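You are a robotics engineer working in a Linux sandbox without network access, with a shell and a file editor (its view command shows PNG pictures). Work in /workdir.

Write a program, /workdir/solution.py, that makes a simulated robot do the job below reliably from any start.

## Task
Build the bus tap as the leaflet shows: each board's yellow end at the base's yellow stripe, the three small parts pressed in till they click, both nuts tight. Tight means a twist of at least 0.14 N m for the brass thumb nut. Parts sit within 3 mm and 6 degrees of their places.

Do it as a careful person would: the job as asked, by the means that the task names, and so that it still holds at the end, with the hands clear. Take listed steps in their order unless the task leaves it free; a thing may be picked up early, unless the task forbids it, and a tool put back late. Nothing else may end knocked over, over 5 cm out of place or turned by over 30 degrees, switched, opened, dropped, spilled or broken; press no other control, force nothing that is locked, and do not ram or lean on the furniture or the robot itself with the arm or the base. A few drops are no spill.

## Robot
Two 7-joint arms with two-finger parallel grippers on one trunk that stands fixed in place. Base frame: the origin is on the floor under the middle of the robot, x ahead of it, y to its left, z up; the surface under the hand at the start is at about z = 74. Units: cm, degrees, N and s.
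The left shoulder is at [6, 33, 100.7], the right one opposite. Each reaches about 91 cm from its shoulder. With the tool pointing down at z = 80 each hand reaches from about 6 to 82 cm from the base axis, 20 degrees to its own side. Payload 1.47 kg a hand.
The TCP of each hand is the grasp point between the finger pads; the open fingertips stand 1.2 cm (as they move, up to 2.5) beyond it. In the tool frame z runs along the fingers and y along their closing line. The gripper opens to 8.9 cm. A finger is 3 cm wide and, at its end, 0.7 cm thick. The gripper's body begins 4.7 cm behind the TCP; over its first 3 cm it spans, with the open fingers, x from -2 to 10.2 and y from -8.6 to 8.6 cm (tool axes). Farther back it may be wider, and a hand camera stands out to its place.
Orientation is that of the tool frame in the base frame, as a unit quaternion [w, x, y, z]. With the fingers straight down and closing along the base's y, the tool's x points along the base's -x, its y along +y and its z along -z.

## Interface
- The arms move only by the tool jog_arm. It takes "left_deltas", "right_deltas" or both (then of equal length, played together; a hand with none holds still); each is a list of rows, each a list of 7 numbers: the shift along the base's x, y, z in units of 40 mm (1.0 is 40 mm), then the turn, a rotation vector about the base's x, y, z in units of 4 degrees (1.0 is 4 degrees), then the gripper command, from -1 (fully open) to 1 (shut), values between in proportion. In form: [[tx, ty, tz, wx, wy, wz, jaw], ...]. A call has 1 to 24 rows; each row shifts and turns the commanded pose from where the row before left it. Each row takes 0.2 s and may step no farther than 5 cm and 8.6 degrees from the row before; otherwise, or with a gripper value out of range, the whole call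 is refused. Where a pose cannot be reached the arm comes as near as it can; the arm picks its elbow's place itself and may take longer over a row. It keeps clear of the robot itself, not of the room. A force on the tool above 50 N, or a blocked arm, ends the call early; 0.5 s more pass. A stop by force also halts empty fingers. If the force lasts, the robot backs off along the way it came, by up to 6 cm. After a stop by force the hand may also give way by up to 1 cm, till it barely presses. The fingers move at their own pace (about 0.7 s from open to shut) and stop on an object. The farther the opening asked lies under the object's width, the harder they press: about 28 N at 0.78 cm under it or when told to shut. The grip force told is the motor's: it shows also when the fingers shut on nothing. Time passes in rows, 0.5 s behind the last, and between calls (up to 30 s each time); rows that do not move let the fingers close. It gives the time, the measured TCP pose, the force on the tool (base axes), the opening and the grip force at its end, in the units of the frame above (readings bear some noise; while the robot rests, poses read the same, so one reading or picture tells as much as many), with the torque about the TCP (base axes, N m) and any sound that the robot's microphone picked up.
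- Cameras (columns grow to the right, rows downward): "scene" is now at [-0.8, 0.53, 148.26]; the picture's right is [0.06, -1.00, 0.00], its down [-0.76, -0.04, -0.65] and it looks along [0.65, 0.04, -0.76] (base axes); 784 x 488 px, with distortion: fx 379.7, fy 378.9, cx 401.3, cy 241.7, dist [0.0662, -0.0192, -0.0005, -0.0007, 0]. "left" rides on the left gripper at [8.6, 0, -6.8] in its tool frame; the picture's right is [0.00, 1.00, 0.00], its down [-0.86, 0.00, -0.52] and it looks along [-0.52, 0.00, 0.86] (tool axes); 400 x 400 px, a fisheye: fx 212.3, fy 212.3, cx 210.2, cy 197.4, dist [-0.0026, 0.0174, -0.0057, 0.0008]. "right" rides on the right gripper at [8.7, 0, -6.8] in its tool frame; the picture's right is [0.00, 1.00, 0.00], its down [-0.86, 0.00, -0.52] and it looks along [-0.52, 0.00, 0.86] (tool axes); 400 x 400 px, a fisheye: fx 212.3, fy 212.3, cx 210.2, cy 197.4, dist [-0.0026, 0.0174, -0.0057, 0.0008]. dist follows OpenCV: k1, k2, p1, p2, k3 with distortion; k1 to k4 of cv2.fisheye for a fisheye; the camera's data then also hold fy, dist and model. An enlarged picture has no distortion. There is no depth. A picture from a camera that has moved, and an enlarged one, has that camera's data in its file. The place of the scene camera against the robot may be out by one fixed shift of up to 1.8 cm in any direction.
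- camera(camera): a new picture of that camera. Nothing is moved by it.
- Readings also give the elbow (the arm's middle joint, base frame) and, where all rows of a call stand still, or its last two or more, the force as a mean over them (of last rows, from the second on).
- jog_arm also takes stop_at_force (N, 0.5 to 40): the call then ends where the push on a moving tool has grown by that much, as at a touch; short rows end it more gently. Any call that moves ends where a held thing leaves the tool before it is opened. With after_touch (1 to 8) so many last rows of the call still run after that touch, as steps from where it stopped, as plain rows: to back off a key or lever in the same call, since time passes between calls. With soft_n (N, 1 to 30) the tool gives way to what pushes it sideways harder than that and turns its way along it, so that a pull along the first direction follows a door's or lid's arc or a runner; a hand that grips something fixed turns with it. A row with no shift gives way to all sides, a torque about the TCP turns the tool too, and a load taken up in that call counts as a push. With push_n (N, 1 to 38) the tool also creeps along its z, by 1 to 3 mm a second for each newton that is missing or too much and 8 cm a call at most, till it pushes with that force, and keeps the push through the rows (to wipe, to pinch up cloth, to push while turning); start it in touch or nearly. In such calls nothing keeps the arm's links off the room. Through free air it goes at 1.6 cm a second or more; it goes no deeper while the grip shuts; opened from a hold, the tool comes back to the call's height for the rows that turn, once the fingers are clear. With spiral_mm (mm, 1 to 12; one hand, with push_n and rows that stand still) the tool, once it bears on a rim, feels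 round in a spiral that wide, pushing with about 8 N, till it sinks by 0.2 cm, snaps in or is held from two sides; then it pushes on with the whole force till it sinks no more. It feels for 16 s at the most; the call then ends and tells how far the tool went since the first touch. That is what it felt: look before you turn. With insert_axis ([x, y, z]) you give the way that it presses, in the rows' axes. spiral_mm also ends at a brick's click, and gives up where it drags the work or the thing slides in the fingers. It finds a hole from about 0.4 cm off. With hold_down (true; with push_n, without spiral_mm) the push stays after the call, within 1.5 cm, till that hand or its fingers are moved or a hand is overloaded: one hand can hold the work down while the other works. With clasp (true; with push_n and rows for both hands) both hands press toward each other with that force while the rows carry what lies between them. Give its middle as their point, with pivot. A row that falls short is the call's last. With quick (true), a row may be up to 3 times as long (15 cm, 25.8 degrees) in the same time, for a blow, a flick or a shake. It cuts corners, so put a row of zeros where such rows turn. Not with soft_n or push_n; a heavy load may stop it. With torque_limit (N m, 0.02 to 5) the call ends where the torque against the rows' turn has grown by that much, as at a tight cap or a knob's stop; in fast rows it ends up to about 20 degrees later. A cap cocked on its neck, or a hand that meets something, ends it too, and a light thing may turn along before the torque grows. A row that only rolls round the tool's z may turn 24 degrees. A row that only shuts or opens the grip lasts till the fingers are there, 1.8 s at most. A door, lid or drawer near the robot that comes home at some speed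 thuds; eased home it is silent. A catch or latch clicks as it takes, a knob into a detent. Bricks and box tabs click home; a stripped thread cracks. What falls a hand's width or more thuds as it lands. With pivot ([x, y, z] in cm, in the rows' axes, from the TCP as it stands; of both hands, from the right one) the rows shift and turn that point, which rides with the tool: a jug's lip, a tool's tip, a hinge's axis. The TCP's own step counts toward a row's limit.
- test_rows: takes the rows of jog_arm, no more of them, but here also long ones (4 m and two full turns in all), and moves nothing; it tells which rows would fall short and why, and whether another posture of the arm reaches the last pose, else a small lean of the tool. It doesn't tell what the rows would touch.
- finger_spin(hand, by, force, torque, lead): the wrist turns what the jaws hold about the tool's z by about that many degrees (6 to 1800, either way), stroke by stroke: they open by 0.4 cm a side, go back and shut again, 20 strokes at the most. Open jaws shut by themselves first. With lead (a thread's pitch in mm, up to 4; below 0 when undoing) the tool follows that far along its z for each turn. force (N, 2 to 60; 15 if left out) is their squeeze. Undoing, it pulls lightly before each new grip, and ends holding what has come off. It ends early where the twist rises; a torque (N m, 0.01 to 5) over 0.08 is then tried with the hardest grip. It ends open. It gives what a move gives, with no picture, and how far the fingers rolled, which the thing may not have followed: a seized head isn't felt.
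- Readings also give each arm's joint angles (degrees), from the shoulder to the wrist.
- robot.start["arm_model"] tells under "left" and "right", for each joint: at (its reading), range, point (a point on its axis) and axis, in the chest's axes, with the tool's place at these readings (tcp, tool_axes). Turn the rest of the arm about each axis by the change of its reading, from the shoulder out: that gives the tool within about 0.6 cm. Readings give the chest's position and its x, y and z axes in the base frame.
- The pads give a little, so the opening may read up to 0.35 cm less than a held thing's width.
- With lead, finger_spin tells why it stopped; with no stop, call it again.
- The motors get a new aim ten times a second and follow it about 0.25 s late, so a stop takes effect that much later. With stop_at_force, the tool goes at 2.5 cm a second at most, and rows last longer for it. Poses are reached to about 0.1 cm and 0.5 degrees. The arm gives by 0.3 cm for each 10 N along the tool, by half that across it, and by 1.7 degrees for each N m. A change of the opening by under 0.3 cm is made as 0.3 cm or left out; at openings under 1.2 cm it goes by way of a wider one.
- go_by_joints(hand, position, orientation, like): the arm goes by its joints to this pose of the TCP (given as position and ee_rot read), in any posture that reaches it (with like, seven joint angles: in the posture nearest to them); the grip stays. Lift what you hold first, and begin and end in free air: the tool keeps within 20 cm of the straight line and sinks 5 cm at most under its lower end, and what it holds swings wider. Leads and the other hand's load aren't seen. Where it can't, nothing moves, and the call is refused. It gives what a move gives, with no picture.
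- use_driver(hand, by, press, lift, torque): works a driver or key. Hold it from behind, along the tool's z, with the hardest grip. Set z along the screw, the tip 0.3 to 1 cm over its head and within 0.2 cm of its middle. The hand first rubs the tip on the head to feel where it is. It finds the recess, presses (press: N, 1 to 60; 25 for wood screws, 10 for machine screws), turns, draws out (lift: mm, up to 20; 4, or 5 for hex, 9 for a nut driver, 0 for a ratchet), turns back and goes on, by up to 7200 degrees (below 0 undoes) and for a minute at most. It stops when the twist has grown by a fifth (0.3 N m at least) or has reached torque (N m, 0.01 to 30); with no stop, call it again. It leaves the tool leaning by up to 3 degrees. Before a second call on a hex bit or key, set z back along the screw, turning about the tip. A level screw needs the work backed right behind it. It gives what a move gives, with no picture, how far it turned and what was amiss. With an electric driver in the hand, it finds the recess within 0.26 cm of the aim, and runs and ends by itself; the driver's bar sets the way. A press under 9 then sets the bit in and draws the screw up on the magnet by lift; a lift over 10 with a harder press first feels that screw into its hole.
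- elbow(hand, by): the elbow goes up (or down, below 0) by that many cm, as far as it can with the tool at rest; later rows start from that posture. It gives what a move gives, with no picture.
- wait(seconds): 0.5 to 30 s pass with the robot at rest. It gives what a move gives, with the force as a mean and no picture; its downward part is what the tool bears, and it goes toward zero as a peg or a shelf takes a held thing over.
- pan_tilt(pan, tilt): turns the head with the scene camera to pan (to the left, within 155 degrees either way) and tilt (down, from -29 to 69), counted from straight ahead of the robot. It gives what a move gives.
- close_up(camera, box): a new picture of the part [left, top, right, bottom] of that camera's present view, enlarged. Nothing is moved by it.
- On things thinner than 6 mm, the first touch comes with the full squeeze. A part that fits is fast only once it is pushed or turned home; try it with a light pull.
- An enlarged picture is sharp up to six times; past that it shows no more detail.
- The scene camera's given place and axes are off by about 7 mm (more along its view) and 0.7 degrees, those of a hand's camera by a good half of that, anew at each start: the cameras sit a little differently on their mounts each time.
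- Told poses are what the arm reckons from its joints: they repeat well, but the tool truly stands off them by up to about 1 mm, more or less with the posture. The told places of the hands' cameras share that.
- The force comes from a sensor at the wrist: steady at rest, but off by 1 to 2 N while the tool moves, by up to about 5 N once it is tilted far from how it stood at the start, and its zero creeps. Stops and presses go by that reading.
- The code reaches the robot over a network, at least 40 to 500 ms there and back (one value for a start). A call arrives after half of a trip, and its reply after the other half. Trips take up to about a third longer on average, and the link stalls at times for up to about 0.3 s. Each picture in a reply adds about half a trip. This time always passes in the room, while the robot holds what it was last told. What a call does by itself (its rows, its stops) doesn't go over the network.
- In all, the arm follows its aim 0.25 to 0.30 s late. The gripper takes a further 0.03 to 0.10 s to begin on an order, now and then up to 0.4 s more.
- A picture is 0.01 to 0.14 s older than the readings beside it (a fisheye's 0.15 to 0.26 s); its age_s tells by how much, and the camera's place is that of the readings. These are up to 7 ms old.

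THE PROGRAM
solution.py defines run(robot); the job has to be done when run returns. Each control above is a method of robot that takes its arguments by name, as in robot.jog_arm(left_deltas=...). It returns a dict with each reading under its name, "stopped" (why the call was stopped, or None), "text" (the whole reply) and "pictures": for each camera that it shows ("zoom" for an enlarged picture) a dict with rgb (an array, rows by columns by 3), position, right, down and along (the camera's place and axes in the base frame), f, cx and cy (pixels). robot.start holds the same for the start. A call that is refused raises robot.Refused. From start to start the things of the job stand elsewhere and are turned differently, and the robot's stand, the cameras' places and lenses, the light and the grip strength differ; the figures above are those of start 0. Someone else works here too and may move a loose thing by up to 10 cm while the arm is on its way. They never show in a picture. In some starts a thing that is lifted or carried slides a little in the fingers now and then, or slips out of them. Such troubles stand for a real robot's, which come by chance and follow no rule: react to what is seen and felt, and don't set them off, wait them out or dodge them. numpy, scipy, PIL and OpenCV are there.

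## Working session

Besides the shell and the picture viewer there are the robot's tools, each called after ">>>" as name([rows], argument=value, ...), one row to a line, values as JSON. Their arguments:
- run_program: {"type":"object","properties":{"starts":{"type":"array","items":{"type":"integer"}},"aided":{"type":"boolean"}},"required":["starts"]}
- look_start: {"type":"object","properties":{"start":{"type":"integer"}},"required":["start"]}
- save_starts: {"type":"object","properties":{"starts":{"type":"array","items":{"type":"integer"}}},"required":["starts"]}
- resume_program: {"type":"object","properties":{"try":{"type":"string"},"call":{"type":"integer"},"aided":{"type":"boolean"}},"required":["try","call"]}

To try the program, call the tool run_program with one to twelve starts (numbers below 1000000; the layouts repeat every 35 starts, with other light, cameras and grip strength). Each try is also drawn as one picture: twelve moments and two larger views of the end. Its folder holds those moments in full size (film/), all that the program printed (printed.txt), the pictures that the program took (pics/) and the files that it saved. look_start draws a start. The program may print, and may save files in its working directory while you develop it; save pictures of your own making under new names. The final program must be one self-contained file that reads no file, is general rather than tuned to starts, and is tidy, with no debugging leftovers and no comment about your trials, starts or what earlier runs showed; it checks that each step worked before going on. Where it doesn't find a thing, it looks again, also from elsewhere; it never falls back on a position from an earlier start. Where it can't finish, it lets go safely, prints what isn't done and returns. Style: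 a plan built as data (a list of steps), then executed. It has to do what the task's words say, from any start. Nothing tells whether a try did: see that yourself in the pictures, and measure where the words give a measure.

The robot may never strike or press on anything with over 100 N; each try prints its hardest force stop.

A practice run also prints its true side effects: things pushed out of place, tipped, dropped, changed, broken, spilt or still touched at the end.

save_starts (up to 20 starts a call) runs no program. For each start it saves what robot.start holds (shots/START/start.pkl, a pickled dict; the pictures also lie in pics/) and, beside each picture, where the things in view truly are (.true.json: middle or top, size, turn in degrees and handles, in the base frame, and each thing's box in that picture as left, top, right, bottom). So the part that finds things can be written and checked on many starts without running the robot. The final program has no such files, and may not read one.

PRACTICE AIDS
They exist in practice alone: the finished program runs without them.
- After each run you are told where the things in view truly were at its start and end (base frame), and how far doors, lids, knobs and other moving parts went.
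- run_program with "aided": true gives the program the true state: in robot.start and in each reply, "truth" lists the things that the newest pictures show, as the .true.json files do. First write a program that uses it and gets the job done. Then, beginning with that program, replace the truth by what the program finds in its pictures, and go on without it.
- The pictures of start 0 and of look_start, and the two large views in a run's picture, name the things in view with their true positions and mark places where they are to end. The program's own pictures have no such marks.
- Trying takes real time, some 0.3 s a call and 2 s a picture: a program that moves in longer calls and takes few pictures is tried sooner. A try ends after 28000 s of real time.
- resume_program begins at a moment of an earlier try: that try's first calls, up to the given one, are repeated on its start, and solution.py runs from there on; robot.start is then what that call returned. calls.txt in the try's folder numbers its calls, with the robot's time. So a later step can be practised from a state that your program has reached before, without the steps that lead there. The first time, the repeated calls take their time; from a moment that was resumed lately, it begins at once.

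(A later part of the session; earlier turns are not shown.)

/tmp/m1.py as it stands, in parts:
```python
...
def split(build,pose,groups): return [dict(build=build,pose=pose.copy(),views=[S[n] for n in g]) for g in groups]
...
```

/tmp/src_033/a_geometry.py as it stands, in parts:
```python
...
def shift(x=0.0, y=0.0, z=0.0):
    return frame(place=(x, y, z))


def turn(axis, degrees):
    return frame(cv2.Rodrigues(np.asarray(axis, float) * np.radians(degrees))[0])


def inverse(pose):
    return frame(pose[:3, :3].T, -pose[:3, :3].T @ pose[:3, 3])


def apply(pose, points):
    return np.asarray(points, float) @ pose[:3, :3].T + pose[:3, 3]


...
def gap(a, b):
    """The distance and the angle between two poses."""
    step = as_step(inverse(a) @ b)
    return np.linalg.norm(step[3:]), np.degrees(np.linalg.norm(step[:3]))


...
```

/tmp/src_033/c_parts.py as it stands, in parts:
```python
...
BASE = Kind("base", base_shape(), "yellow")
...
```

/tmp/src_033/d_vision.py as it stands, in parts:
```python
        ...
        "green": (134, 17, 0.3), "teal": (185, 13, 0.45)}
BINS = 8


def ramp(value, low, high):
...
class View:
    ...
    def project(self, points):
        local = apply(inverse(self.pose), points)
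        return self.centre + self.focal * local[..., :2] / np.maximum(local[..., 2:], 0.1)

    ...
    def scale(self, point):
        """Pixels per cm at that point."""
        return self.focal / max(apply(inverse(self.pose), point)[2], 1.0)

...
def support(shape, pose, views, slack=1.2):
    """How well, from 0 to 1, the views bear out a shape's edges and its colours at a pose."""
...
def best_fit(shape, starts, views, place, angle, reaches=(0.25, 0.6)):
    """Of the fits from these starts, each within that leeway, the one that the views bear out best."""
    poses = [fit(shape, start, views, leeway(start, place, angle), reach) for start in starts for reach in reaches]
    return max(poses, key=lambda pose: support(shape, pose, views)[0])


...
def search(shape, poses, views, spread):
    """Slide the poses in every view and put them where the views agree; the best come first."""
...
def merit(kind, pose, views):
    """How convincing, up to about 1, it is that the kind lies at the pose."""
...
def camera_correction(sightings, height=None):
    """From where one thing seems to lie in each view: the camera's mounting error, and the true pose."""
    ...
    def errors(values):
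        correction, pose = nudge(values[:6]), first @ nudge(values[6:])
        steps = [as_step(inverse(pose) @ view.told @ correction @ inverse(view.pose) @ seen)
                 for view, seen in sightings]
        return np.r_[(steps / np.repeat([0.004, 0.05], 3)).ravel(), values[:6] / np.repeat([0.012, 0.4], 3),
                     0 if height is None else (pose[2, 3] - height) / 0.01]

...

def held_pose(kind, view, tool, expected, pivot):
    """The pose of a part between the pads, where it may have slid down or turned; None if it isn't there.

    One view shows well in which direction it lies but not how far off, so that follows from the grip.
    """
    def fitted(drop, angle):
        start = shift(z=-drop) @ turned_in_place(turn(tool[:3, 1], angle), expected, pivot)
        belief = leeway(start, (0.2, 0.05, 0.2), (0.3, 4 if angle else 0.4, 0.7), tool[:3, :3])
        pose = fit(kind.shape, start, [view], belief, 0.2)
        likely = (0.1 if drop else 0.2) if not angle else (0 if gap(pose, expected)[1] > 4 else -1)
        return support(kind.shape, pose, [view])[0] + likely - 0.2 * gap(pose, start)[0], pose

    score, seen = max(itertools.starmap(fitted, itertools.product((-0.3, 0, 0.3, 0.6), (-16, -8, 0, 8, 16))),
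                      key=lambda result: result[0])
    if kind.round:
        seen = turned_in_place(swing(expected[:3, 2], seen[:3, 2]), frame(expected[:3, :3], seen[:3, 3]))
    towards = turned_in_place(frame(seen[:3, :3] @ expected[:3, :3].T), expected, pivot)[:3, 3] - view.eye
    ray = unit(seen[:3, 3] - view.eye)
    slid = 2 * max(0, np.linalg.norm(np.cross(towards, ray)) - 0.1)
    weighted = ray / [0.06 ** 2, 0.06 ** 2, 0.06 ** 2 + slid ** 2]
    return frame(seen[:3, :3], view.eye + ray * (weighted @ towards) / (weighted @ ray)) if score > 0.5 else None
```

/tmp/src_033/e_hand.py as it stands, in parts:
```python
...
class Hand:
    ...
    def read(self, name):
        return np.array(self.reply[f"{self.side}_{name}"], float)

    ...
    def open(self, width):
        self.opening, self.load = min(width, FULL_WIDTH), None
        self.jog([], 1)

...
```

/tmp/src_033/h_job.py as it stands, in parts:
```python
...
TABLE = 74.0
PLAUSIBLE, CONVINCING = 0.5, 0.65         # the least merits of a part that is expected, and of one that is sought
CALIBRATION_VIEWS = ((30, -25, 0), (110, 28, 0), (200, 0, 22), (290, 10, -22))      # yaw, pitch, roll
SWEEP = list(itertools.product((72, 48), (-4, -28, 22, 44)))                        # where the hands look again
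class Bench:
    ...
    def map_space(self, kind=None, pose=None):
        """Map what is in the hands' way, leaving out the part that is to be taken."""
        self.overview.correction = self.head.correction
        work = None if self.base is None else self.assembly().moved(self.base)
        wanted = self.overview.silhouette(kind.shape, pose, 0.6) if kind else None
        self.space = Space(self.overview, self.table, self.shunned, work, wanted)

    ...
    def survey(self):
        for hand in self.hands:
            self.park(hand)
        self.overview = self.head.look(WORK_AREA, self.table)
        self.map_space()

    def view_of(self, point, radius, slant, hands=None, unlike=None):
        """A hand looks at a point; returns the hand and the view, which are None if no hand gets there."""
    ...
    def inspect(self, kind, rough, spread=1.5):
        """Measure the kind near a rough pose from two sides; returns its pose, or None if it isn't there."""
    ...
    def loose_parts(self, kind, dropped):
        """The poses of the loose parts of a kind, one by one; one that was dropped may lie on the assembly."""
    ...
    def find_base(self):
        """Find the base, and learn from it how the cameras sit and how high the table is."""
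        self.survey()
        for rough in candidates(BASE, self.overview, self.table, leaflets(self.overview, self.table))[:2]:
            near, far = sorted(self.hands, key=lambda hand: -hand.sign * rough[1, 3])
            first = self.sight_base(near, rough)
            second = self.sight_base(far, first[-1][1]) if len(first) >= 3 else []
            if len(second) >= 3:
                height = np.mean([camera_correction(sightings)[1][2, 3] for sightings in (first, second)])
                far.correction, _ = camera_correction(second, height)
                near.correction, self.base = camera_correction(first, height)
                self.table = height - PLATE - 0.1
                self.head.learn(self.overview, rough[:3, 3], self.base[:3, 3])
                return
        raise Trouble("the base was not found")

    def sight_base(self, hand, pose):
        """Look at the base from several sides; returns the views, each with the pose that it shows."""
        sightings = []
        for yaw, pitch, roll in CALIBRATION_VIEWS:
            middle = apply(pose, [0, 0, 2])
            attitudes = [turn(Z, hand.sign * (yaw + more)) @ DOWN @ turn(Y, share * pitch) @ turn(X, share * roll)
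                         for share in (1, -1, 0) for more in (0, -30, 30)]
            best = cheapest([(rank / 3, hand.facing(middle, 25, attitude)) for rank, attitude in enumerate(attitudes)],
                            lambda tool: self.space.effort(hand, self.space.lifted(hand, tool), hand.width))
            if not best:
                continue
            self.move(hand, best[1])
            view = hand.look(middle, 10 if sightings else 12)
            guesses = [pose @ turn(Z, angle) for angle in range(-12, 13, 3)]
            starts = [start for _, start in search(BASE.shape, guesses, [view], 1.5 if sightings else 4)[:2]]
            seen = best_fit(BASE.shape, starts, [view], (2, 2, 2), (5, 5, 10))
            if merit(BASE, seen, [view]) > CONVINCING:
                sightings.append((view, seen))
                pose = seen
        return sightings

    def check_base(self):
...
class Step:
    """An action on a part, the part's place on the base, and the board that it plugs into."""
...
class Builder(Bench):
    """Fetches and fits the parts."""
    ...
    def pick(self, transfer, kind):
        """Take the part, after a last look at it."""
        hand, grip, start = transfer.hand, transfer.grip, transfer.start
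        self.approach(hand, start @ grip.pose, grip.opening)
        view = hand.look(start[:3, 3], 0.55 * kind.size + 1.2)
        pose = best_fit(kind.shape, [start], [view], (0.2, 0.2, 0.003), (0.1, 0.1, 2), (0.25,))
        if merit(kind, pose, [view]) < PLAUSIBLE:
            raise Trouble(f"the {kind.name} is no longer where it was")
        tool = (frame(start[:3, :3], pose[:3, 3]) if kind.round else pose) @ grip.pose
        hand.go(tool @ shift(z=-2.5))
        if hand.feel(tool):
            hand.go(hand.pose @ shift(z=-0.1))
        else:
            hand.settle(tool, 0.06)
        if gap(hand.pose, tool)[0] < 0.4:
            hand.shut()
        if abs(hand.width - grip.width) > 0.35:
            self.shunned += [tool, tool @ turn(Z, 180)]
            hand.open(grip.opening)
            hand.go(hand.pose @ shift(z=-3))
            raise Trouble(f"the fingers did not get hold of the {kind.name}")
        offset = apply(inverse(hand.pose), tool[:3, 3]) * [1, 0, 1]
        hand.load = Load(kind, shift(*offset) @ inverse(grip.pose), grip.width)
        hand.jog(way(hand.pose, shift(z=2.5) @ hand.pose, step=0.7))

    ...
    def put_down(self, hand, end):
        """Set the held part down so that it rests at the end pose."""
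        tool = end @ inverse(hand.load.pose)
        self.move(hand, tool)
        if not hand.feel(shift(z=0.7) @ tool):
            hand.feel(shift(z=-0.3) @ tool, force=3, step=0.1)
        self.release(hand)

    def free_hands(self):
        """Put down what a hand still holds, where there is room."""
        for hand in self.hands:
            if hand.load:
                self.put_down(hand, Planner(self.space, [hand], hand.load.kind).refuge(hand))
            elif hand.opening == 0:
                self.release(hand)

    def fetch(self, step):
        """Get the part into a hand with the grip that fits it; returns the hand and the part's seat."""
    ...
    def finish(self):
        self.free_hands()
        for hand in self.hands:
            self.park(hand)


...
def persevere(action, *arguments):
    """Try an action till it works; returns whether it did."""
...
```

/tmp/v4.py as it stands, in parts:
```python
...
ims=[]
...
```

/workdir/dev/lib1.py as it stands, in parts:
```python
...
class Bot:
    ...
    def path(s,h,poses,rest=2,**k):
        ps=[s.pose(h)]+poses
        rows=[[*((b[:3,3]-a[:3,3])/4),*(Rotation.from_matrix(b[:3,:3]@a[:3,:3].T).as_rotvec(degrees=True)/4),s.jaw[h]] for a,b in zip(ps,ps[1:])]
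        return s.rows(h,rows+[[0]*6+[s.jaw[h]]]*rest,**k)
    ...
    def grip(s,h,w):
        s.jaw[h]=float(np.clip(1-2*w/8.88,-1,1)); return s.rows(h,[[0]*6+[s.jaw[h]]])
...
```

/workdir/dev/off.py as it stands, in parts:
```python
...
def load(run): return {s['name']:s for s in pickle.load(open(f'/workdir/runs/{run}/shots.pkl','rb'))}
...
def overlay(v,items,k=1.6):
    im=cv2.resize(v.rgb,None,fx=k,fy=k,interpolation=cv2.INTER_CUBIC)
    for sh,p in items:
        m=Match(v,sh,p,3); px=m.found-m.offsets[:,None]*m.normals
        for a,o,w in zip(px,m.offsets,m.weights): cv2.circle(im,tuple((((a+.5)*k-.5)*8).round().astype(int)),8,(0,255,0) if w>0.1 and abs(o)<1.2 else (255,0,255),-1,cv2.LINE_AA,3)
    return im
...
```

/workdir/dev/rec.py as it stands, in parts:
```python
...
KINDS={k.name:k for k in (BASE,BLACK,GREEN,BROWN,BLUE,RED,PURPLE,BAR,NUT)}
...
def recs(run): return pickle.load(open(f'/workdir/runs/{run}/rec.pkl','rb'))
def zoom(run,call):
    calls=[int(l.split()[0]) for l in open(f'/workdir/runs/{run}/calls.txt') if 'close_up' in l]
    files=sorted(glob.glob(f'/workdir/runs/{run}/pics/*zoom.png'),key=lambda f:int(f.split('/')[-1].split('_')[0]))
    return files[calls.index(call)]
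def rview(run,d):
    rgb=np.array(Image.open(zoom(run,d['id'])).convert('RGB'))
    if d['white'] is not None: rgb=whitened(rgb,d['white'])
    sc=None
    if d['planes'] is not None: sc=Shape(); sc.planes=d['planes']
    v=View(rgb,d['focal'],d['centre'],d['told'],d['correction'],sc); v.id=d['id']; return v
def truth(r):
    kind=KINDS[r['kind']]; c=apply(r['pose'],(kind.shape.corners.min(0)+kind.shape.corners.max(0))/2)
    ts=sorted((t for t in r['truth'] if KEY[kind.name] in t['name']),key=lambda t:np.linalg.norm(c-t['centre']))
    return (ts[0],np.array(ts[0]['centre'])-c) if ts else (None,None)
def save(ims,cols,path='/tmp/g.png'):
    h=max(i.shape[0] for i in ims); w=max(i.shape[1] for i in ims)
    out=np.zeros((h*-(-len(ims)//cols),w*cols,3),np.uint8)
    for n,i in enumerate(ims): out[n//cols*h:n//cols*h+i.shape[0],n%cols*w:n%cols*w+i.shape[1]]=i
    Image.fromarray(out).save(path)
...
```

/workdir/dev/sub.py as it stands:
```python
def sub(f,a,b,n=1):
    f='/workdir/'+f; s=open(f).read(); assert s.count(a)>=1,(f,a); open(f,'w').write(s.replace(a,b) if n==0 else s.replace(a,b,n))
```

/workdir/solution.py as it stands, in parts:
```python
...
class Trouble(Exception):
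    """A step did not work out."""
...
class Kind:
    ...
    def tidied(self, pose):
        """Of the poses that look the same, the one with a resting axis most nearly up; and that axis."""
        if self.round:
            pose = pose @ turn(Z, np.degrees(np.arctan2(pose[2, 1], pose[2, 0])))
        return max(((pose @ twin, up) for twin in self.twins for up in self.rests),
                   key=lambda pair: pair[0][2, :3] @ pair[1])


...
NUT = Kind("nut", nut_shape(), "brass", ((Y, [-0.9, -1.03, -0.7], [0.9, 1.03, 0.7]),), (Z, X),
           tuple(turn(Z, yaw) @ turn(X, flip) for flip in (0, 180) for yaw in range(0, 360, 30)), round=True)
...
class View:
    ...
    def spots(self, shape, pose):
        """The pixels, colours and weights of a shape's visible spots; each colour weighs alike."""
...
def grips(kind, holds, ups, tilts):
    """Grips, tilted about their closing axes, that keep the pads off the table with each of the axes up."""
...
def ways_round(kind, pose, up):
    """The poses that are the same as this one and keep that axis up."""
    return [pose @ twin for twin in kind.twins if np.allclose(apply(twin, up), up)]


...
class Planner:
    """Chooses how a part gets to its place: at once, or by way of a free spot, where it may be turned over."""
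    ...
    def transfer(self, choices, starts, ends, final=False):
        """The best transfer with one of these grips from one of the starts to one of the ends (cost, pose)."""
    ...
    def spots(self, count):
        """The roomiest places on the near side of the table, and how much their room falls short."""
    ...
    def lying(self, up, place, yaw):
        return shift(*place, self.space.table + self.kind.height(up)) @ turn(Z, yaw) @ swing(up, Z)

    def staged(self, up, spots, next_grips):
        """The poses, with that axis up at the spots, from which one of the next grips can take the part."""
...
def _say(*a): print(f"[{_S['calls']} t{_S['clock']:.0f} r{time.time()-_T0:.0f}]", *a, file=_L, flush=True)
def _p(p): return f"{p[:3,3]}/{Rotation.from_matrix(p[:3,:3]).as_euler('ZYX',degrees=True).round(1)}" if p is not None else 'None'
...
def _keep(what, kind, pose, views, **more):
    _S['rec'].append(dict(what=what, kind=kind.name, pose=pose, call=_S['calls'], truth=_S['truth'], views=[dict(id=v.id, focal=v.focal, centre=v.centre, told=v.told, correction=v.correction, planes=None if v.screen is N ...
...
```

```bash
cd /workdir; cat > /tmp/e.py <<'EOF'
exec(open('/workdir/dev/sub.py').read())
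sub('src/d_vision.py', '''values[:6] / np.repeat([0.012, 0.4], 3),
''', '''values[:3] / 0.012, values[3:6] / [0.4, 0.4, 0.7],
''')
sub('src/d_vision.py', '''def held_pose(kind''', '''def reconciled(kind, sightings):
    """The sightings that convince, each fitted anew from where the others put the thing."""
    kept = []
    for index, (view, seen) in enumerate(sightings):
        correction, pose = camera_correction(sightings[:index] + sightings[index + 1:])
        expected = view.pose @ inverse(view.told @ correction) @ pose
        seen = best_fit(kind.shape, [seen, expected], [view], (2, 2, 2), (5, 5, 10))
        if merit(kind, seen, [view]) > CONVINCING:
            kept.append((view, seen))
    return kept


def held_pose(kind''')
sub('src/d_vision.py', '''BINS = 8
''', '''BINS = 8
PLAUSIBLE, CONVINCING = 0.5, 0.65         # the least merits of a part that is expected, and of one that is sought
''')
sub('src/h_job.py', '''PLAUSIBLE, CONVINCING = 0.5, 0.65         # the least merits of a part that is expected, and of one that is sought
''', '')
sub('src/h_job.py', '''self.sight_base(far, first[-1][1])''', '''self.sight_base(far, camera_correction(first)[1])''')
sub('src/h_job.py', '''            guesses = [pose @ turn(Z, angle) for angle in range(-12, 13, 3)]
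            starts = [start for _, start in search(BASE.shape, guesses, [view], 1.5 if sightings else 4)[:2]]
            seen = best_fit(BASE.shape, starts, [view], (2, 2, 2), (5, 5, 10))
            if merit(BASE, seen, [view]) > CONVINCING:
                sightings.append((view, seen))
                pose = seen
        return sightings
''', '''            guesses = [shift(z=rise) @ pose @ turn(Z, angle) for rise in (-1.2, 0, 1.2) for angle in range(-12, 13, 3)]
            starts = [start for _, start in search(BASE.shape, guesses, [view], 2.5 if sightings else 4)[:3]]
            seen = best_fit(BASE.shape, starts, [view], (2, 2, 2), (5, 5, 10))
            sightings.append((view, seen))
            pose = seen if merit(BASE, seen, [view]) > CONVINCING else pose
        return reconciled(BASE, sightings) if len(sightings) >= 3 else []
''')
EOF
python3 /tmp/e.py; cat > /tmp/cal2.py <<'EOF'
exec(open('/workdir/dev/rec.py').read())
import os
from multiprocessing import Pool
def one(run):
    R=[r for r in recs(run) if r['what']=='sight_base']
    out=run; rng=np.random.default_rng(1)
    for part in (R[:4],R[4:8]):
        t=truth(part[-1])[0]
        if t is None or len(part)<4: continue
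        def err(p): 
            c=apply(p,(BASE.shape.corners.min(0)+BASE.shape.corners.max(0))/2); return np.array(t['centre'])-c
        pose=shift(*t['centre'][:2],75)@shift(*rng.normal(0,0.8,2))@turn(Z,t['yaw']+rng.uniform(-8,8))
        if gap(pose,part[-1]['pose'])[1]>90: pose=pose@turn(Z,180)
        sightings=[]; t0=time.time()
        for r in part:
            view=rview(run,r['views'][0])
            guesses = [shift(z=rise) @ pose @ turn(Z, angle) for rise in (-1.2, 0, 1.2) for angle in range(-12, 13, 3)]
            starts = [start for _, start in search(BASE.shape, guesses, [view], 2.5 if sightings else 4)[:3]]
            seen = best_fit(BASE.shape, starts, [view], (2, 2, 2), (5, 5, 10))
            sightings.append((view, seen))
            pose = seen if merit(BASE, seen, [view]) > CONVINCING else pose
        s2=reconciled(BASE,sightings)
        sup=[support(BASE.shape,p,[v])[0] for v,p in sightings]; sup2=[support(BASE.shape,p,[v])[0] for v,p in s2]
        out+=f' | {len(s2)} {min(sup):.2f}->{min(sup2):.2f} {err(camera_correction(s2)[1]).round(2)} {time.time()-t0:.0f}s'
    return out
runs=[os.path.basename(r) for r in sorted(glob.glob('/workdir/runs/03[0-3]_*'))]
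with Pool(2) as p:
    for o in p.imap(one,runs): print(o,flush=True)
EOF
OMP_NUM_THREADS=1 python3 /tmp/cal2.py 2>&1 | cut -c1-170
```

```text
030_start0 | 4 0.86->0.86 [-0.01  0.07  0.07] 1s | 4 0.73->0.90 [-0.18  0.05  0.14] 1s
030_start17 | 4 0.90->0.90 [ 0.08 -0.07  0.12] 1s | 4 0.84->0.83 [-0.1   0.07 -0.  ] 1s
030_start2 | 4 0.85->0.85 [ 0.04 -0.    0.08] 1s | 4 0.81->0.81 [ 0.09  0.16 -0.22] 1s
030_start4 | 4 0.85->0.85 [-0.1  -0.01 -0.03] 1s | 4 0.83->0.83 [ 0.01 -0.11 -0.07] 1s
031_start53 | 4 0.90->0.90 [ 0.12 -0.01  0.11] 1s | 4 0.89->0.86 [ 0.05 -0.02 -0.  ] 1s
031_start56 | 4 0.89->0.89 [-0.   -0.14  0.06] 1s | 4 0.83->0.83 [-0.13 -0.09  0.11] 1s
031_start57 | 4 0.90->0.91 [-0.05  0.03  0.2 ] 1s | 4 0.87->0.87 [-0.01  0.02  0.02] 1s
031_start60 | 4 0.90->0.90 [0.05 0.03 0.03] 1s | 4 0.86->0.86 [-0.06 -0.05  0.08] 1s
032_start49 | 4 0.88->0.88 [0.12 0.1  0.03] 1s | 4 0.91->0.91 [ 0.03  0.13 -0.05] 1s
032_start51 | 4 0.83->0.84 [ 0.1  -0.    0.02] 1s | 4 0.82->0.89 [ 0.01 -0.04  0.09] 1s
032_start65 | 4 0.85->0.86 [ 0.02 -0.06  0.12] 1s | 4 0.88->0.88 [ 0.02 -0.09 -0.12] 1s
032_start69 | 4 0.85->0.84 [-0.07 -0.06 -0.04] 1s | 4 0.90->0.90 [ 0.1  -0.01  0.04] 1s
032_start73 | 4 0.89->0.89 [ 0.07 -0.06  0.03] 1s | 4 0.87->0.87 [ 0.06  0.1  -0.  ] 1s
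032_start77 | 4 0.88->0.88 [-0.05  0.1  -0.01] 1s | 4 0.50->0.88 [-0.08 -0.03  0.08] 1s
032_start78 | 4 0.86->0.86 [ 0.01  0.1  -0.02] 1s | 4 0.60->0.87 [-0.08  0.03  0.07] 1s
032_start91 | 4 0.90->0.91 [ 0.03 -0.04  0.06] 1s | 4 0.84->0.85 [ 0.04 -0.01  0.04] 1s
033_start110 | 4 0.91->0.91 [ 0.02  0.1  -0.06] 1s | 4 0.85->0.85 [-0.07  0.05  0.1 ] 1s
033_start111 | 4 0.89->0.89 [-0.15  0.14  0.23] 1s | 4 0.64->0.86 [-0.11 -0.04  0.04] 1s
033_start115 | 4 0.86->0.86 [ 0.02 -0.04  0.04] 1s | 4 0.82->0.82 [ 0.08 -0.09  0.  ] 1s
033_start116 | 4 0.89->0.89 [-0.02  0.06  0.06] 1s | 4 0.85->0.85 [-0.01 -0.05  0.02] 1s
033_start117 | 4 0.87->0.88 [ 0.21 -0.02  0.06] 1s | 4 0.86->0.86 [-0.06 -0.09 -0.  ] 1s
033_start118 | 4 0.79->0.79 [-0.11  0.07 -0.03] 1s | 4 0.86->0.86 [-0.05  0.02  0.14] 1s
033_start120 | 4 0.84->0.84 [-0.09  0.08  0.08] 1s | 4 0.89->0.88 [ 0.03  0.09 -0.11] 1s
033_start124 | 4 0.89->0.89 [0.1  0.13 0.06] 1s | 4 0.87->0.87 [0.09 0.03 0.1 ] 1s
033_start125 | 4 0.84->0.84 [ 0.09 -0.02  0.08] 1s | 4 0.56->0.85 [ 0.09 -0.04  0.2 ] 1s
033_start128 | 4 0.89->0.89 [-0.02 -0.   -0.05] 1s | 4 0.77->0.77 [ 0.04  0.03 -0.11] 1s
033_start129 | 4 0.86->0.86 [ 0.04 -0.09  0.17] 1s | 4 0.88->0.89 [-0.   -0.02  0.05] 1s
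033_start131 | 4 0.86->0.86 [-0.15 -0.09  0.06] 1s | 4 0.90->0.90 [ 0.08 -0.17  0.07] 1s
```

```bash
cd /workdir; grep -n "=====\|!!" runs/033_start111/log.txt | cut -c1-150; sed -n 415,436p runs/033_start111/log.txt | cut -c1-230
```

```text
22:[34 t64 r114] ===== stack black board [0.  0.  0.6] False
44:[74 t138 r258] ===== plug_in blue module [-1.7   0.    1.88] False
64:[116 t221 r402] ===== plug_in red module [1.7  0.   1.88] False
84:[158 t296 r548] ===== stack spacer [-4.3   0.    1.96] False
106:[198 t367 r676] ===== stack spacer [4.3  0.   1.96] False
116:[237 t453 r811] !! carry_out the spacer did not come to rest as it should
117:[237 t453 r811] ===== stack spacer [4.3  0.   1.96] True
167:[310 t593 r1066] ===== stack green board [0.   0.   3.16] False
213:[391 t748 r1433] ===== plug_in purple plug [1.5  0.   4.44] False
239:[454 t876 r1679] ===== stack spacer [-4.3   0.    4.52] False
260:[492 t940 r1846] ===== stack spacer [4.3  0.   4.52] False
357:[676 t1305 r2529] ===== stack brown board [0.   0.   5.72] False
375:[714 t1374 r2678] ===== stack nut [4.3  2.   6.58] False
394:[757 t1492 r3127] ===== stack nut [-4.3  -2.    6.58] False
432:[845 t1649 r3400] !! measure_load the nut does not sit in the fingers as it should
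433:[845 t1649 r3400] !! line_up the nut does not sit in the fingers as it should
434:[845 t1649 r3400] !! carry_out the nut does not sit in the fingers as it should
435:[845 t1649 r3400] ===== stack nut [-4.3  -2.    6.58] True
526:[1009 t2002 r4128] ===== tighten nut [4.3  2.   6.58] False
534:[1028 t2149 r4889] !! carry_out the nut is not tight
535:[1028 t2149 r4889] ===== tighten nut [4.3  2.   6.58] False
542:[1046 t2237 r5432] !! carry_out the nut is not tight
543:[1046 t2237 r5432] ===== tighten nut [4.3  2.   6.58] False
555:[1073 t2350 r5810] ===== tighten nut [-4.3  -2.    6.58] False
[798 t1560 r3256]   recognise nut [798]  0.98 [1.   0.94]  [56.55 10.63 74.94]/[ -8.4 -74.5 180. ]   TRUE d[10.95 -2.33 -0.04] yaw85.0 tilt0
[798 t1560 r3256]   from hand [72.  -4.  73.9] ['[56.55 10.63 74.94]/[ -8.4 -74.5 180. ]', '[67.97  8.7  74.45]/[ 65.4 -19.7   0. ]']
[801 t1566 r3264]   recognise nut [801]  0.65 [0.5 1. ]  [56.29  8.38 74.93]/[ 178.2  -90.  -176.7]   TRUE d[-11.49  -0.98   6.97] yaw67.0 tilt1
[804 t1571 r3273]   recognise nut [801, 804]  0.61 [0.35 1.  ]  [56.45  8.63 77.3 ]/[  3.8 -90.  166.9]   TRUE d[-11.65  -1.23   4.6 ] yaw67.0 tilt1
[807 t1575 r3279]   recognise nut [807]  0.81 [0.73 1.  ]  [67.55  8.38 75.04]/[18. -0. -0.]   TRUE d[-0.05 -0.08 -0.14] yaw85.0 tilt0
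[811 t1584 r3294]   recognise nut [807, 811]  0.64 [0.46 0.88]  [67.76  8.38 74.89]/[-156.7   -0.1    0.1]   TRUE d[-0.26 -0.08  0.01] yaw85.0 tilt0
[817 t1600 r3319]   from hand [ 72.  -28.   73.9] []
[822 t1609 r3333]   recognise nut [822]  0.90 [0.92 0.86]  [67.67  8.16 74.6 ]/[-84.9  -0.1   0. ]   TRUE d[-0.17  0.14  0.3 ] yaw85.0 tilt0
[822 t1609 r3333]   recognise nut [822]  0.83 [0.76 1.  ]  [56.41  9.76 74.91]/[ -10.5  -63.4 -180. ]   TRUE d[11.09 -1.46 -0.01] yaw85.0 tilt0
[822 t1609 r3334]   recognise nut [822]  0.85 [0.78 1.  ]  [56.43  9.77 74.92]/[ -10.9  -64.3 -180. ]   TRUE d[11.07 -1.47 -0.02] yaw85.0 tilt0
[822 t1609 r3334]   from hand [72.  22.  73.9] ['[67.67  8.16 74.6 ]/[-84.9  -0.1   0. ]', '[56.43  9.77 74.92]/[ -10.9  -64.3 -180. ]']
[825 t1616 r3342]   recognise nut [825]  0.65 [0.66 0.61]  [67.51  8.31 74.63]/[-88.6  -0.1   0. ]   TRUE d[-0.01 -0.01  0.27] yaw85.0 tilt0
[828 t1620 r3350]   recognise nut [825, 828]  0.71 [0.64 0.72]  [67.52  8.38 74.93]/[-2.6 -0.   0.1]   TRUE d[-0.02 -0.08 -0.03] yaw85.0 tilt0
[828 t1620 r3350]   plan left FINAL cost 0.80 w2.1 o3.3 gc0.00 [67.52  8.38 76.93] yaw62 tilt0 -> [53.86  9.91 83.71] yaw171 tilt2 0.4s
[833 t1629 r3361]    merit pick 833 0.70 [0.62 0.9 ] [67.56  8.42 74.93]/[61.4 -0.1 -0. ]   TRUE d[-0.06 -0.12 -0.03] yaw85.0 tilt0
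[840 t1641 r3379]   picked 2.05 offset [-0.03  0.   -0.04] [  37.   51.  -22.   73.   19.   59. -106.]
[843 t1646 r3393]   track 843 far [-0.03 -0.02] 0.77 [0.92 0.95]   TRUE d[-0.09  0.07  0.15] yaw171.0 tilt1
[845 t1649 r3400] !! measure_load the nut does not sit in the fingers as it should
[845 t1649 r3400] !! line_up the nut does not sit in the fingers as it should
[845 t1649 r3400] !! carry_out the nut does not sit in the fingers as it should
[845 t1649 r3400] ===== stack nut [-4.3  -2.    6.58] True
[849 t1661 r3425]      jog_arm left {'stop_at_force': 3} [38.97, 26.96, 76.59] F [0.7, 1.2, 1.3] T [-0.15, 0.07, 0.0] w 2.05 stopped in row 9 (left hand): the force on the tool changed by as much as was asked; the c  
```

```bash
cd /workdir; cat > /tmp/v.py <<'EOF'
exec(open('/workdir/dev/rec.py').read())
run='033_start111'; R=recs(run); ims=[]
for r in R:
    if (r['what']=='recognise' and r['call'] in (811,828)) or (r['what']=='pick' and r['call']==833):
        for d in r['views']:
            v=rview(run,d); ims.append(overlay(v,[(KINDS[r['kind']].shape,r['pose'])],1.0)); print(r['call'],d['id'],v.scale(r['pose'][:3,3]))
ims.append(np.array(Image.open(zoom(run,845)).convert('RGB')))
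save(ims,3)
EOF
python3 /tmp/v.py
```

```text
811 807 56.16994919340827
811 811 56.998936081630916
828 825 51.03114059478444
828 828 57.13325403652696
833 833 72.84303082895993
```

View /tmp/g.png

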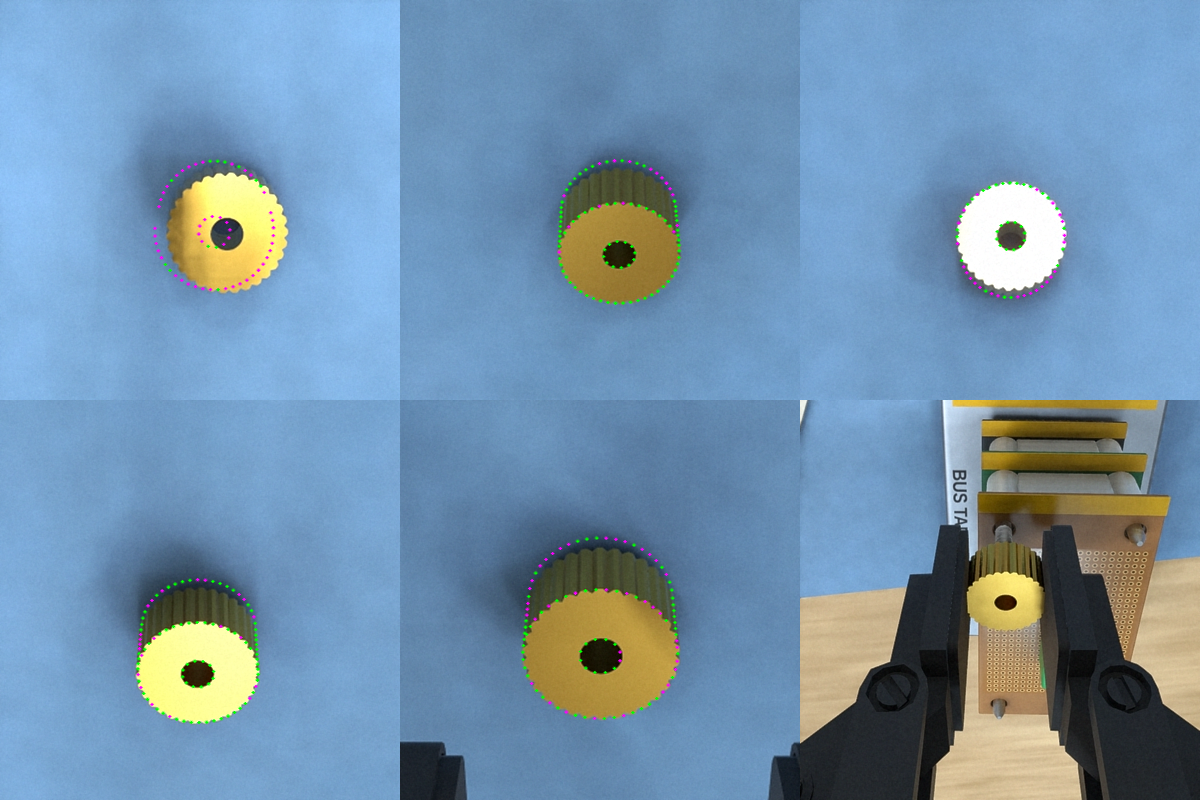

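```bash
cd /workdir; cat > /tmp/sep.py <<'EOF'
exec(open('/workdir/dev/rec.py').read())
import os,collections
T=collections.defaultdict(list);F=collections.defaultdict(list)
import re
for run in sorted(glob.glob('/workdir/runs/03[0-3]_*')):
    for l in open(run+'/log.txt'):
        m=re.search(r'recognise (.*?) \[(\d+), (\d+)\]\s+([-\d.]+) .*?(TRUE d\[(.*?)\])?( yaw.*)?$',l)
        if m:
            d=np.linalg.norm([float(x) for x in m.group(6).split()]) if m.group(6) else 99
            (T if d<1 else F)[m.group(1)].append((float(m.group(4)),os.path.basename(run)[4:]+':'+m.group(3)))
for k in T: print(k,len(T[k]),'low true',sorted(T[k])[:6],'\n    false',len(F[k]),sorted(F[k])[::-1][:6])
EOF
python3 /tmp/sep.py; grep -h "merit pick" runs/03[0-3]_*/log.txt | awk '{print $7}' | sort -n | head -20 | tr '\n' ' '
cat > /tmp/v.py <<'EOF'
exec(open('/workdir/dev/rec.py').read())
ims=[]
for run in ('033_start111','033_start110','033_start115','033_start116'):
  R=[r for r in recs(run) if r['what']=='seating' and r['kind']=='nut']
  for r in R[:1]+R[-1:]:
    v=rview(run,r['views'][0]); im=overlay(v,[(KINDS[r['kind']].shape,r['pose'])],2.0); c=(v.project(r['pose'][:3,3])*2).astype(int); ims.append(im[c[1]-150:c[1]+150,c[0]-150:c[0]+150])
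save(ims,4)
EOF
python3 /tmp/v.py
```

```text
black board 32 low true [(0.62, 'start124:46'), (0.65, 'start124:91'), (0.82, 'start110:47'), (0.83, 'start0:70'), (0.83, 'start111:46'), (0.85, 'start129:47')] 
    false 1 [(0.58, 'start57:63')]
blue module 56 low true [(0.5, 'start0:231'), (0.58, 'start0:225'), (0.74, 'start73:201'), (0.76, 'start124:153'), (0.77, 'start0:110'), (0.77, 'start0:137')] 
    false 5 [(0.52, 'start125:568'), (0.5, 'start125:250'), (0.48, 'start125:410'), (0.33, 'start125:489'), (0.31, 'start125:330')]
red module 40 low true [(0.07, 'start128:156'), (0.63, 'start128:163'), (0.64, 'start77:128'), (0.76, 'start49:129'), (0.76, 'start60:121'), (0.85, 'start2:133')] 
    false 0 []
spacer 139 low true [(0.62, 'start111:267'), (0.62, 'start111:527'), (0.64, 'start111:237'), (0.7, 'start2:216'), (0.73, 'start118:425'), (0.74, 'start111:648')] 
    false 132 [(0.79, 'start56:896'), (0.78, 'start56:756'), (0.75, 'start56:790'), (0.72, 'start56:927'), (0.6, 'start91:446'), (0.59, 'start56:1233')]
green board 31 low true [(0.78, 'start111:345'), (0.8, 'start0:432'), (0.83, 'start115:253'), (0.83, 'start4:337'), (0.84, 'start57:311'), (0.85, 'start2:256')] 
    false 0 []
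purple plug 84 low true [(0.46, 'start0:594'), (0.51, 'start131:407'), (0.63, 'start77:334'), (0.71, 'start0:497'), (0.74, 'start117:304'), (0.74, 'start60:312')] 
    false 0 []
brown board 26 low true [(0.85, 'start115:461'), (0.85, 'start91:743'), (0.87, 'start118:487'), (0.87, 'start4:545'), (0.87, 'start65:522'), (0.88, 'start0:847')] 
    false 0 []
nut 69 low true [(0.58, 'start129:560'), (0.61, 'start111:769'), (0.61, 'start111:883'), (0.61, 'start51:691'), (0.62, 'start0:927'), (0.64, 'start0:916')] 
    false 8 [(0.68, 'start111:959'), (0.61, 'start111:804'), (0.57, 'start111:977'), (0.55, 'start51:714'), (0.49, 'start51:734'), (0.47, 'start111:870')]
base 1 low true [(0.74, 'start111:1056')] 
    false 0 []
0.00 0.01 0.32 0.35 0.35 0.36 0.36 0.37 0.37 0.37 0.49 0.49 0.51 0.52 0.52 0.53 0.54 0.55 0.56 0.56 
```

View /tmp/g.png

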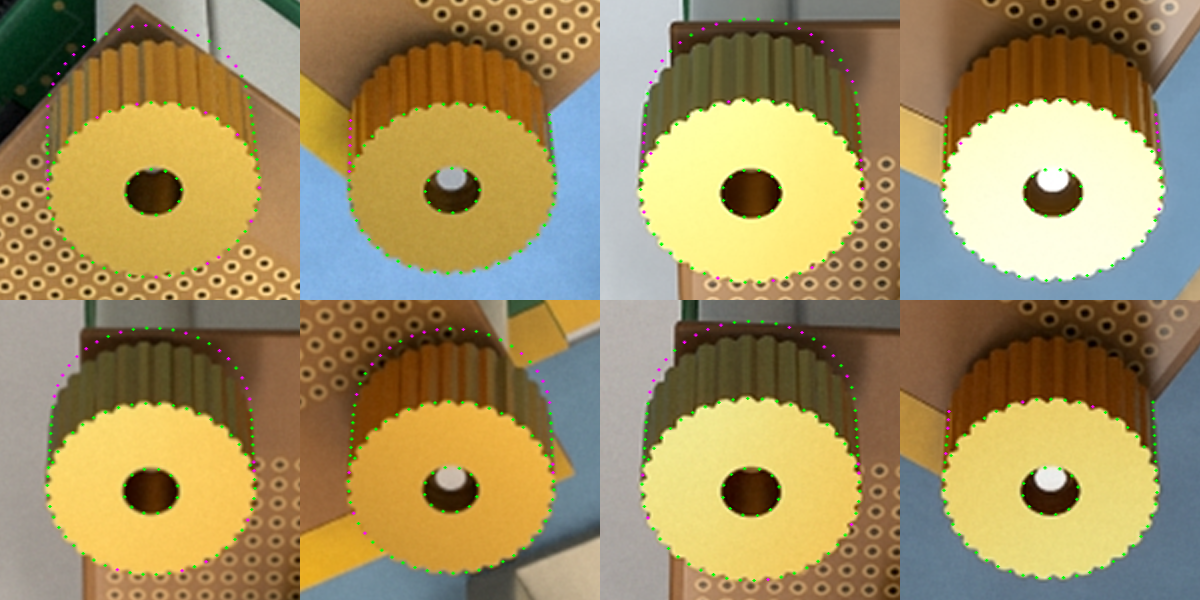

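```bash
cd /workdir; cat > /tmp/e.py <<'EOF'
exec(open('/workdir/dev/sub.py').read())
sub('src/h_job.py', '''            raise Trouble(f"the {kind.name} is no longer where it was")
''', '''            self.shunned.append(start @ grip.pose)
            raise Trouble(f"the {kind.name} is no longer where it was")
''')
EOF
python3 /tmp/e.py; ls shots | tr '\n' ' '
cat > dev/flip.py <<'EOF'

def _tip(b, kind, pose, next_up):
    b.map_space(kind, pose)
    P = Planner(b.space, b.hands, kind)
    pose, up = kind.tidied(pose)
    choices = grips(kind, kind.holds, [up, next_up], (-60,-55,-35,-30,30,35,55,60))
    ends = [(c, P.lying(next_up, place, yaw)) for c, place in P.spots(3) for yaw in range(0,360,45)]
    t = P.transfer(choices, ways_round(kind,pose,up), ends)
    if not t:
        t = P.transfer(grips(kind, kind.holds, [up], (0,)), ways_round(kind,pose,up), P.staged(up, P.spots(2), choices))
        b.pick(t, kind); b.put_down(t.hand, t.end)
        return _tip(b, kind, b.inspect(kind, t.end), next_up)
    _say('TIP', kind.name, next_up, t.cost)
    b.pick(t, kind); b.put_down(t.hand, t.end)
    p = b.inspect(kind, t.end)
    _say('TIPPED', _p(t.end), _p(p))
    return p if p is not None else t.end
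def _run(robot):
    b = Builder(robot); b.find_base()
    kind, ups = SCEN[tuple(robot.start['left_position'])]
    b.survey()
    pose = next(b.loose_parts(kind, False))
    for up in ups:
        pose = _tip(b, kind, pose, up)
        if kind is NUT:
            for sl, unl in ((5, None), (50, None)):
                h, v = b.view_of(pose[:3, 3], 2, sl); _say('PICTURE', v.id); _keep('extra', kind, pose, [v])
    step = Step(Builder.stack, kind, (1.5, 0, 4.5))
    def again():
        b.free_hands(); b.survey(); _say('===== fetch'); b.fetch(step)
    print('fetched', persevere(again)); b.finish()
EOF
cat > dev/mkflip.py <<'EOF'
import sys,pickle,subprocess
subprocess.run('dev/make.sh 0 3',shell=True)
sc={}
for a in sys.argv[1:]:
    n,s=a.split('=')
    sc[tuple(pickle.load(open(f'/workdir/shots/{n}/start.pkl','rb'))['left_position'])]=s
open('solution.py','a').write(open('dev/flip.py').read()+'SCEN = {'+', '.join(f'{k}: {v}' for k,v in sc.items())+'}\n')
EOF
python3 dev/mkflip.py "27=(NUT,[X])" "28=(BLUE,[X,-Z])" "29=(PURPLE,[Y,-Z])"; tail -1 solution.py
```

```text
0 1 10 11 12 13 14 15 16 17 18 19 2 20 21 22 23 24 25 26 27 28 29 3 30 31 32 33 34 4 5 6 7 8 9 2044 solution.py
SCEN = {(38.59, 25.5, 110.9): (NUT,[X]), (39.63, 23.88, 110.71): (BLUE,[X,-Z]), (44.99, 10.78, 100.66): (PURPLE,[Y,-Z])}
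```

>>> run_program(starts=[27,28,29], aided=true)

```text
start 27: the program ran to its end; ended at 110 s after 57 calls; force stops 0; side effects: none; picture: runs/034_start27/film.png
truly, at the start (base frame, cm): bus tap base middle [51.2, 6.7, 78.2], turned -170.0 degrees; black interface board middle [55.1, 31.7, 76.1], turned -6.0 degrees; green driver board middle [56.0, 40.5, 76.1], turned -6.0 degrees; brown perfboard middle [55.6, 24.1, 76.3], turned 178.0 degrees; white spacer bar middle [38.4, -0.6, 75.2], turned 81.0 degrees; white spacer bar middle [70.1, -21.7, 75.4], turned 72.0 degrees; white spacer bar middle [79.6, -14.0, 75.4], turned 75.0 degrees; white spacer bar middle [43.7, -11.2, 75.2], turned -156.0 degrees; blue transceiver module middle [58.3, -12.7, 75.2], turned -169.0 degrees; red isolator module middle [64.7, 28.3, 75.2], turned 122.0 degrees; purple resistor plug middle [51.8, 16.1, 74.8], turned 5.0 degrees; brass thumb nut middle [63.7, 5.8, 74.9], turned 157.0 degrees; brass thumb nut middle [62.3, 13.5, 74.9], turned 138.0 degrees; teal battery cell middle [53.3, -28.5, 78.1], turned -90.0 degrees; teal battery cell middle [57.3, -28.5, 78.1], turned -90.0 degrees; module stand middle [64.8, -7.6, 74.8], turned -90.0 degrees
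truly, at the end (base frame, cm): bus tap base middle [51.2, 6.7, 78.2], turned -170.0 degrees; black interface board middle [55.1, 31.7, 76.1], turned -6.0 degrees; green driver board middle [56.0, 40.5, 76.1], turned -6.0 degrees; brown perfboard middle [55.6, 24.1, 76.3], turned 178.0 degrees; white spacer bar middle [38.4, -0.6, 75.2], turned 81.0 degrees; white spacer bar middle [70.1, -21.7, 75.4], turned 72.0 degrees; white spacer bar middle [79.6, -14.0, 75.4], turned 75.0 degrees; white spacer bar middle [43.7, -11.2, 75.2], turned -156.0 degrees; blue transceiver module middle [58.3, -12.7, 75.2], turned -169.0 degrees; red isolator module middle [64.7, 28.3, 75.2], turned 122.0 degrees; purple resistor plug middle [51.8, 16.1, 74.8], turned 5.0 degrees; brass thumb nut middle [63.7, 5.8, 74.9], turned 157.0 degrees; brass thumb nut middle [34.3, 31.9, 74.7], turned -103.0 degrees; board rest middle [55.4, 31.7, 74.9], turned -96.0 degrees; teal battery cell middle [51.3, -33.3, 78.1], turned -90.0 degrees; teal battery cell middle [55.3, -33.3, 78.1], turned -90.0 degrees
CRASH , **k)
             ~^^^^^^^^^
  File "solution.py", line 1008, in follow
    stopped = self.jog(poses, 2)
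  File "solution.py", line 985, in jog
    stopped = self.order("jog_arm", **{f"{self.side}_deltas": rows[first:first + 24]}, **options)
  File "solution.py", line 972, in order
    raise Trouble(f"the {name} slipped out of the fingers")
<run_path>.Trouble: the nut slipped out of the fingers

calls 57 clock 110.3 real 225

start 28: the program ran to its end; ended at 127 s after 62 calls; force stops 0; side effects: none; picture: runs/034_start28/film.png
truly, at the start (base frame, cm): bus tap base middle [59.8, 4.9, 78.2], turned -90.0 degrees; black interface board middle [60.6, 28.5, 76.1], turned -4.0 degrees; green driver board middle [61.2, 37.3, 76.1], turned -4.0 degrees; brown perfboard middle [57.1, 19.2, 76.3], turned -36.0 degrees; white spacer bar middle [64.7, -18.8, 75.4], turned 6.0 degrees; white spacer bar middle [54.7, -17.3, 75.4], turned 44.0 degrees; white spacer bar middle [62.9, -7.4, 75.4], turned 160.0 degrees; white spacer bar middle [50.2, -21.8, 75.4], turned -90.0 degrees; blue transceiver module middle [48.2, 5.0, 75.0], turned 172.0 degrees; red isolator module middle [73.4, 11.5, 75.2], turned -144.0 degrees; purple resistor plug middle [74.9, -19.2, 74.8], turned -40.0 degrees; brass thumb nut middle [67.8, 11.7, 74.9], turned 38.0 degrees; brass thumb nut middle [72.0, 6.0, 74.9], turned 0.0 degrees; board rest middle [60.9, 28.5, 74.9], turned -94.0 degrees; teal battery cell middle [58.3, -33.5, 78.1], turned -90.0 degrees; teal battery cell middle [62.3, -33.5, 78.1], turned -90.0 degrees
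truly, at the end (base frame, cm): bus tap base middle [59.8, 4.9, 78.2], turned -90.0 degrees; black interface board middle [60.6, 28.5, 76.1], turned -4.0 degrees; green driver board middle [61.2, 37.3, 76.1], turned -4.0 degrees; brown perfboard middle [57.1, 19.2, 76.3], turned -36.0 degrees; white spacer bar middle [64.7, -18.8, 75.4], turned 6.0 degrees; white spacer bar middle [54.7, -17.3, 75.4], turned 44.0 degrees; white spacer bar middle [62.9, -7.4, 75.4], turned 160.0 degrees; white spacer bar middle [50.2, -21.8, 75.4], turned -90.0 degrees; blue transceiver module middle [45.9, 2.4, 75.4], turned 163.0 degrees; red isolator module middle [73.4, 11.5, 75.2], turned -144.0 degrees; purple resistor plug middle [74.9, -19.2, 74.8], turned -40.0 degrees; brass thumb nut middle [67.8, 11.7, 74.9], turned 38.0 degrees; brass thumb nut middle [72.0, 6.0, 74.9], turned 0.0 degrees; module stand middle [69.8, -12.6, 74.8], turned -90.0 degrees; teal battery cell middle [58.3, -33.5, 78.1], turned -90.0 degrees; teal battery cell middle [62.3, -33.5, 78.1], turned -90.0 degrees
CRASH             ~^^^^^^^^^
  File "solution.py", line 1008, in follow
    stopped = self.jog(poses, 2)
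  File "solution.py", line 985, in jog
    stopped = self.order("jog_arm", **{f"{self.side}_deltas": rows[first:first + 24]}, **options)
  File "solution.py", line 972, in order
    raise Trouble(f"the {name} slipped out of the fingers")
<run_path>.Trouble: the blue module slipped out of the fingers

calls 62 clock 127.2 real 253

start 29: the program ran to its end; ended at 86 s after 47 calls; force stops 0; side effects: none; picture: runs/034_start29/film.png
truly, at the start (base frame, cm): bus tap base middle [63.0, -3.7, 78.2], turned 85.0 degrees; black interface board middle [68.2, 18.3, 76.1], turned 12.0 degrees; green driver board middle [66.3, 26.9, 76.1], turned 12.0 degrees; brown perfboard middle [51.0, 12.0, 74.9], turned -88.0 degrees; white spacer bar middle [47.2, -0.6, 75.2], turned 178.0 degrees; white spacer bar middle [55.5, -31.2, 75.4], turned 17.0 degrees; white spacer bar middle [41.5, -15.2, 75.2], turned -66.0 degrees; white spacer bar middle [59.6, -20.9, 75.4], turned -48.0 degrees; blue transceiver module middle [77.5, -31.6, 75.2], turned 34.0 degrees; red isolator module middle [44.5, -33.3, 75.0], turned -29.0 degrees; purple resistor plug middle [53.7, -8.7, 74.8], turned -97.0 degrees; brass thumb nut middle [71.1, 2.7, 74.9], turned -67.0 degrees; brass thumb nut middle [74.8, -7.1, 74.9], turned -116.0 degrees; board rest middle [68.5, 18.4, 74.9], turned -78.0 degrees; teal battery cell middle [58.3, -43.5, 78.1], turned -90.0 degrees; teal battery cell middle [56.3, -48.3, 78.1], turned -90.0 degrees
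truly, at the end (base frame, cm): bus tap base middle [63.0, -3.7, 78.2], turned 85.0 degrees; black interface board middle [68.2, 18.3, 76.1], turned 12.0 degrees; green driver board middle [66.3, 26.9, 76.1], turned 12.0 degrees; brown perfboard middle [51.0, 12.0, 74.9], turned -88.0 degrees; white spacer bar middle [47.2, -0.6, 75.2], turned 178.0 degrees; white spacer bar middle [55.5, -31.2, 75.4], turned 17.0 degrees; white spacer bar middle [41.5, -15.2, 75.2], turned -66.0 degrees; white spacer bar middle [59.6, -20.9, 75.4], turned -48.0 degrees; blue transceiver module middle [77.5, -31.6, 75.2], turned 34.0 degrees; red isolator module middle [44.5, -33.3, 75.0], turned -29.0 degrees; purple resistor plug middle [53.7, -8.7, 74.8], turned -97.0 degrees; brass thumb nut middle [71.1, 2.7, 74.9], turned -67.0 degrees; brass thumb nut middle [74.8, -7.1, 74.9], turned -116.0 degrees; module stand middle [69.8, -22.6, 74.8], turned -90.0 degrees; board rest middle [68.5, 18.4, 74.9], turned -78.0 degrees; teal battery cell middle [58.3, -43.5, 78.1], turned -90.0 degrees
CRASH   File "solution.py", line 2055, in _tip
    b.pick(t, kind); b.put_down(t.hand, t.end)
    ~~~~~~^^^^^^^^^
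  File "solution.py", line 1982, in g
    try: r = f(*a, **k)
             ~^^^^^^^^^
  File "solution.py", line 1701, in pick
    hand, grip, start = transfer.hand, transfer.grip, transfer.start
                        ^^^^^^^^^^^^^
AttributeError: 'NoneType' object has no attribute 'hand'

calls 47 clock 86.0 real 161
```

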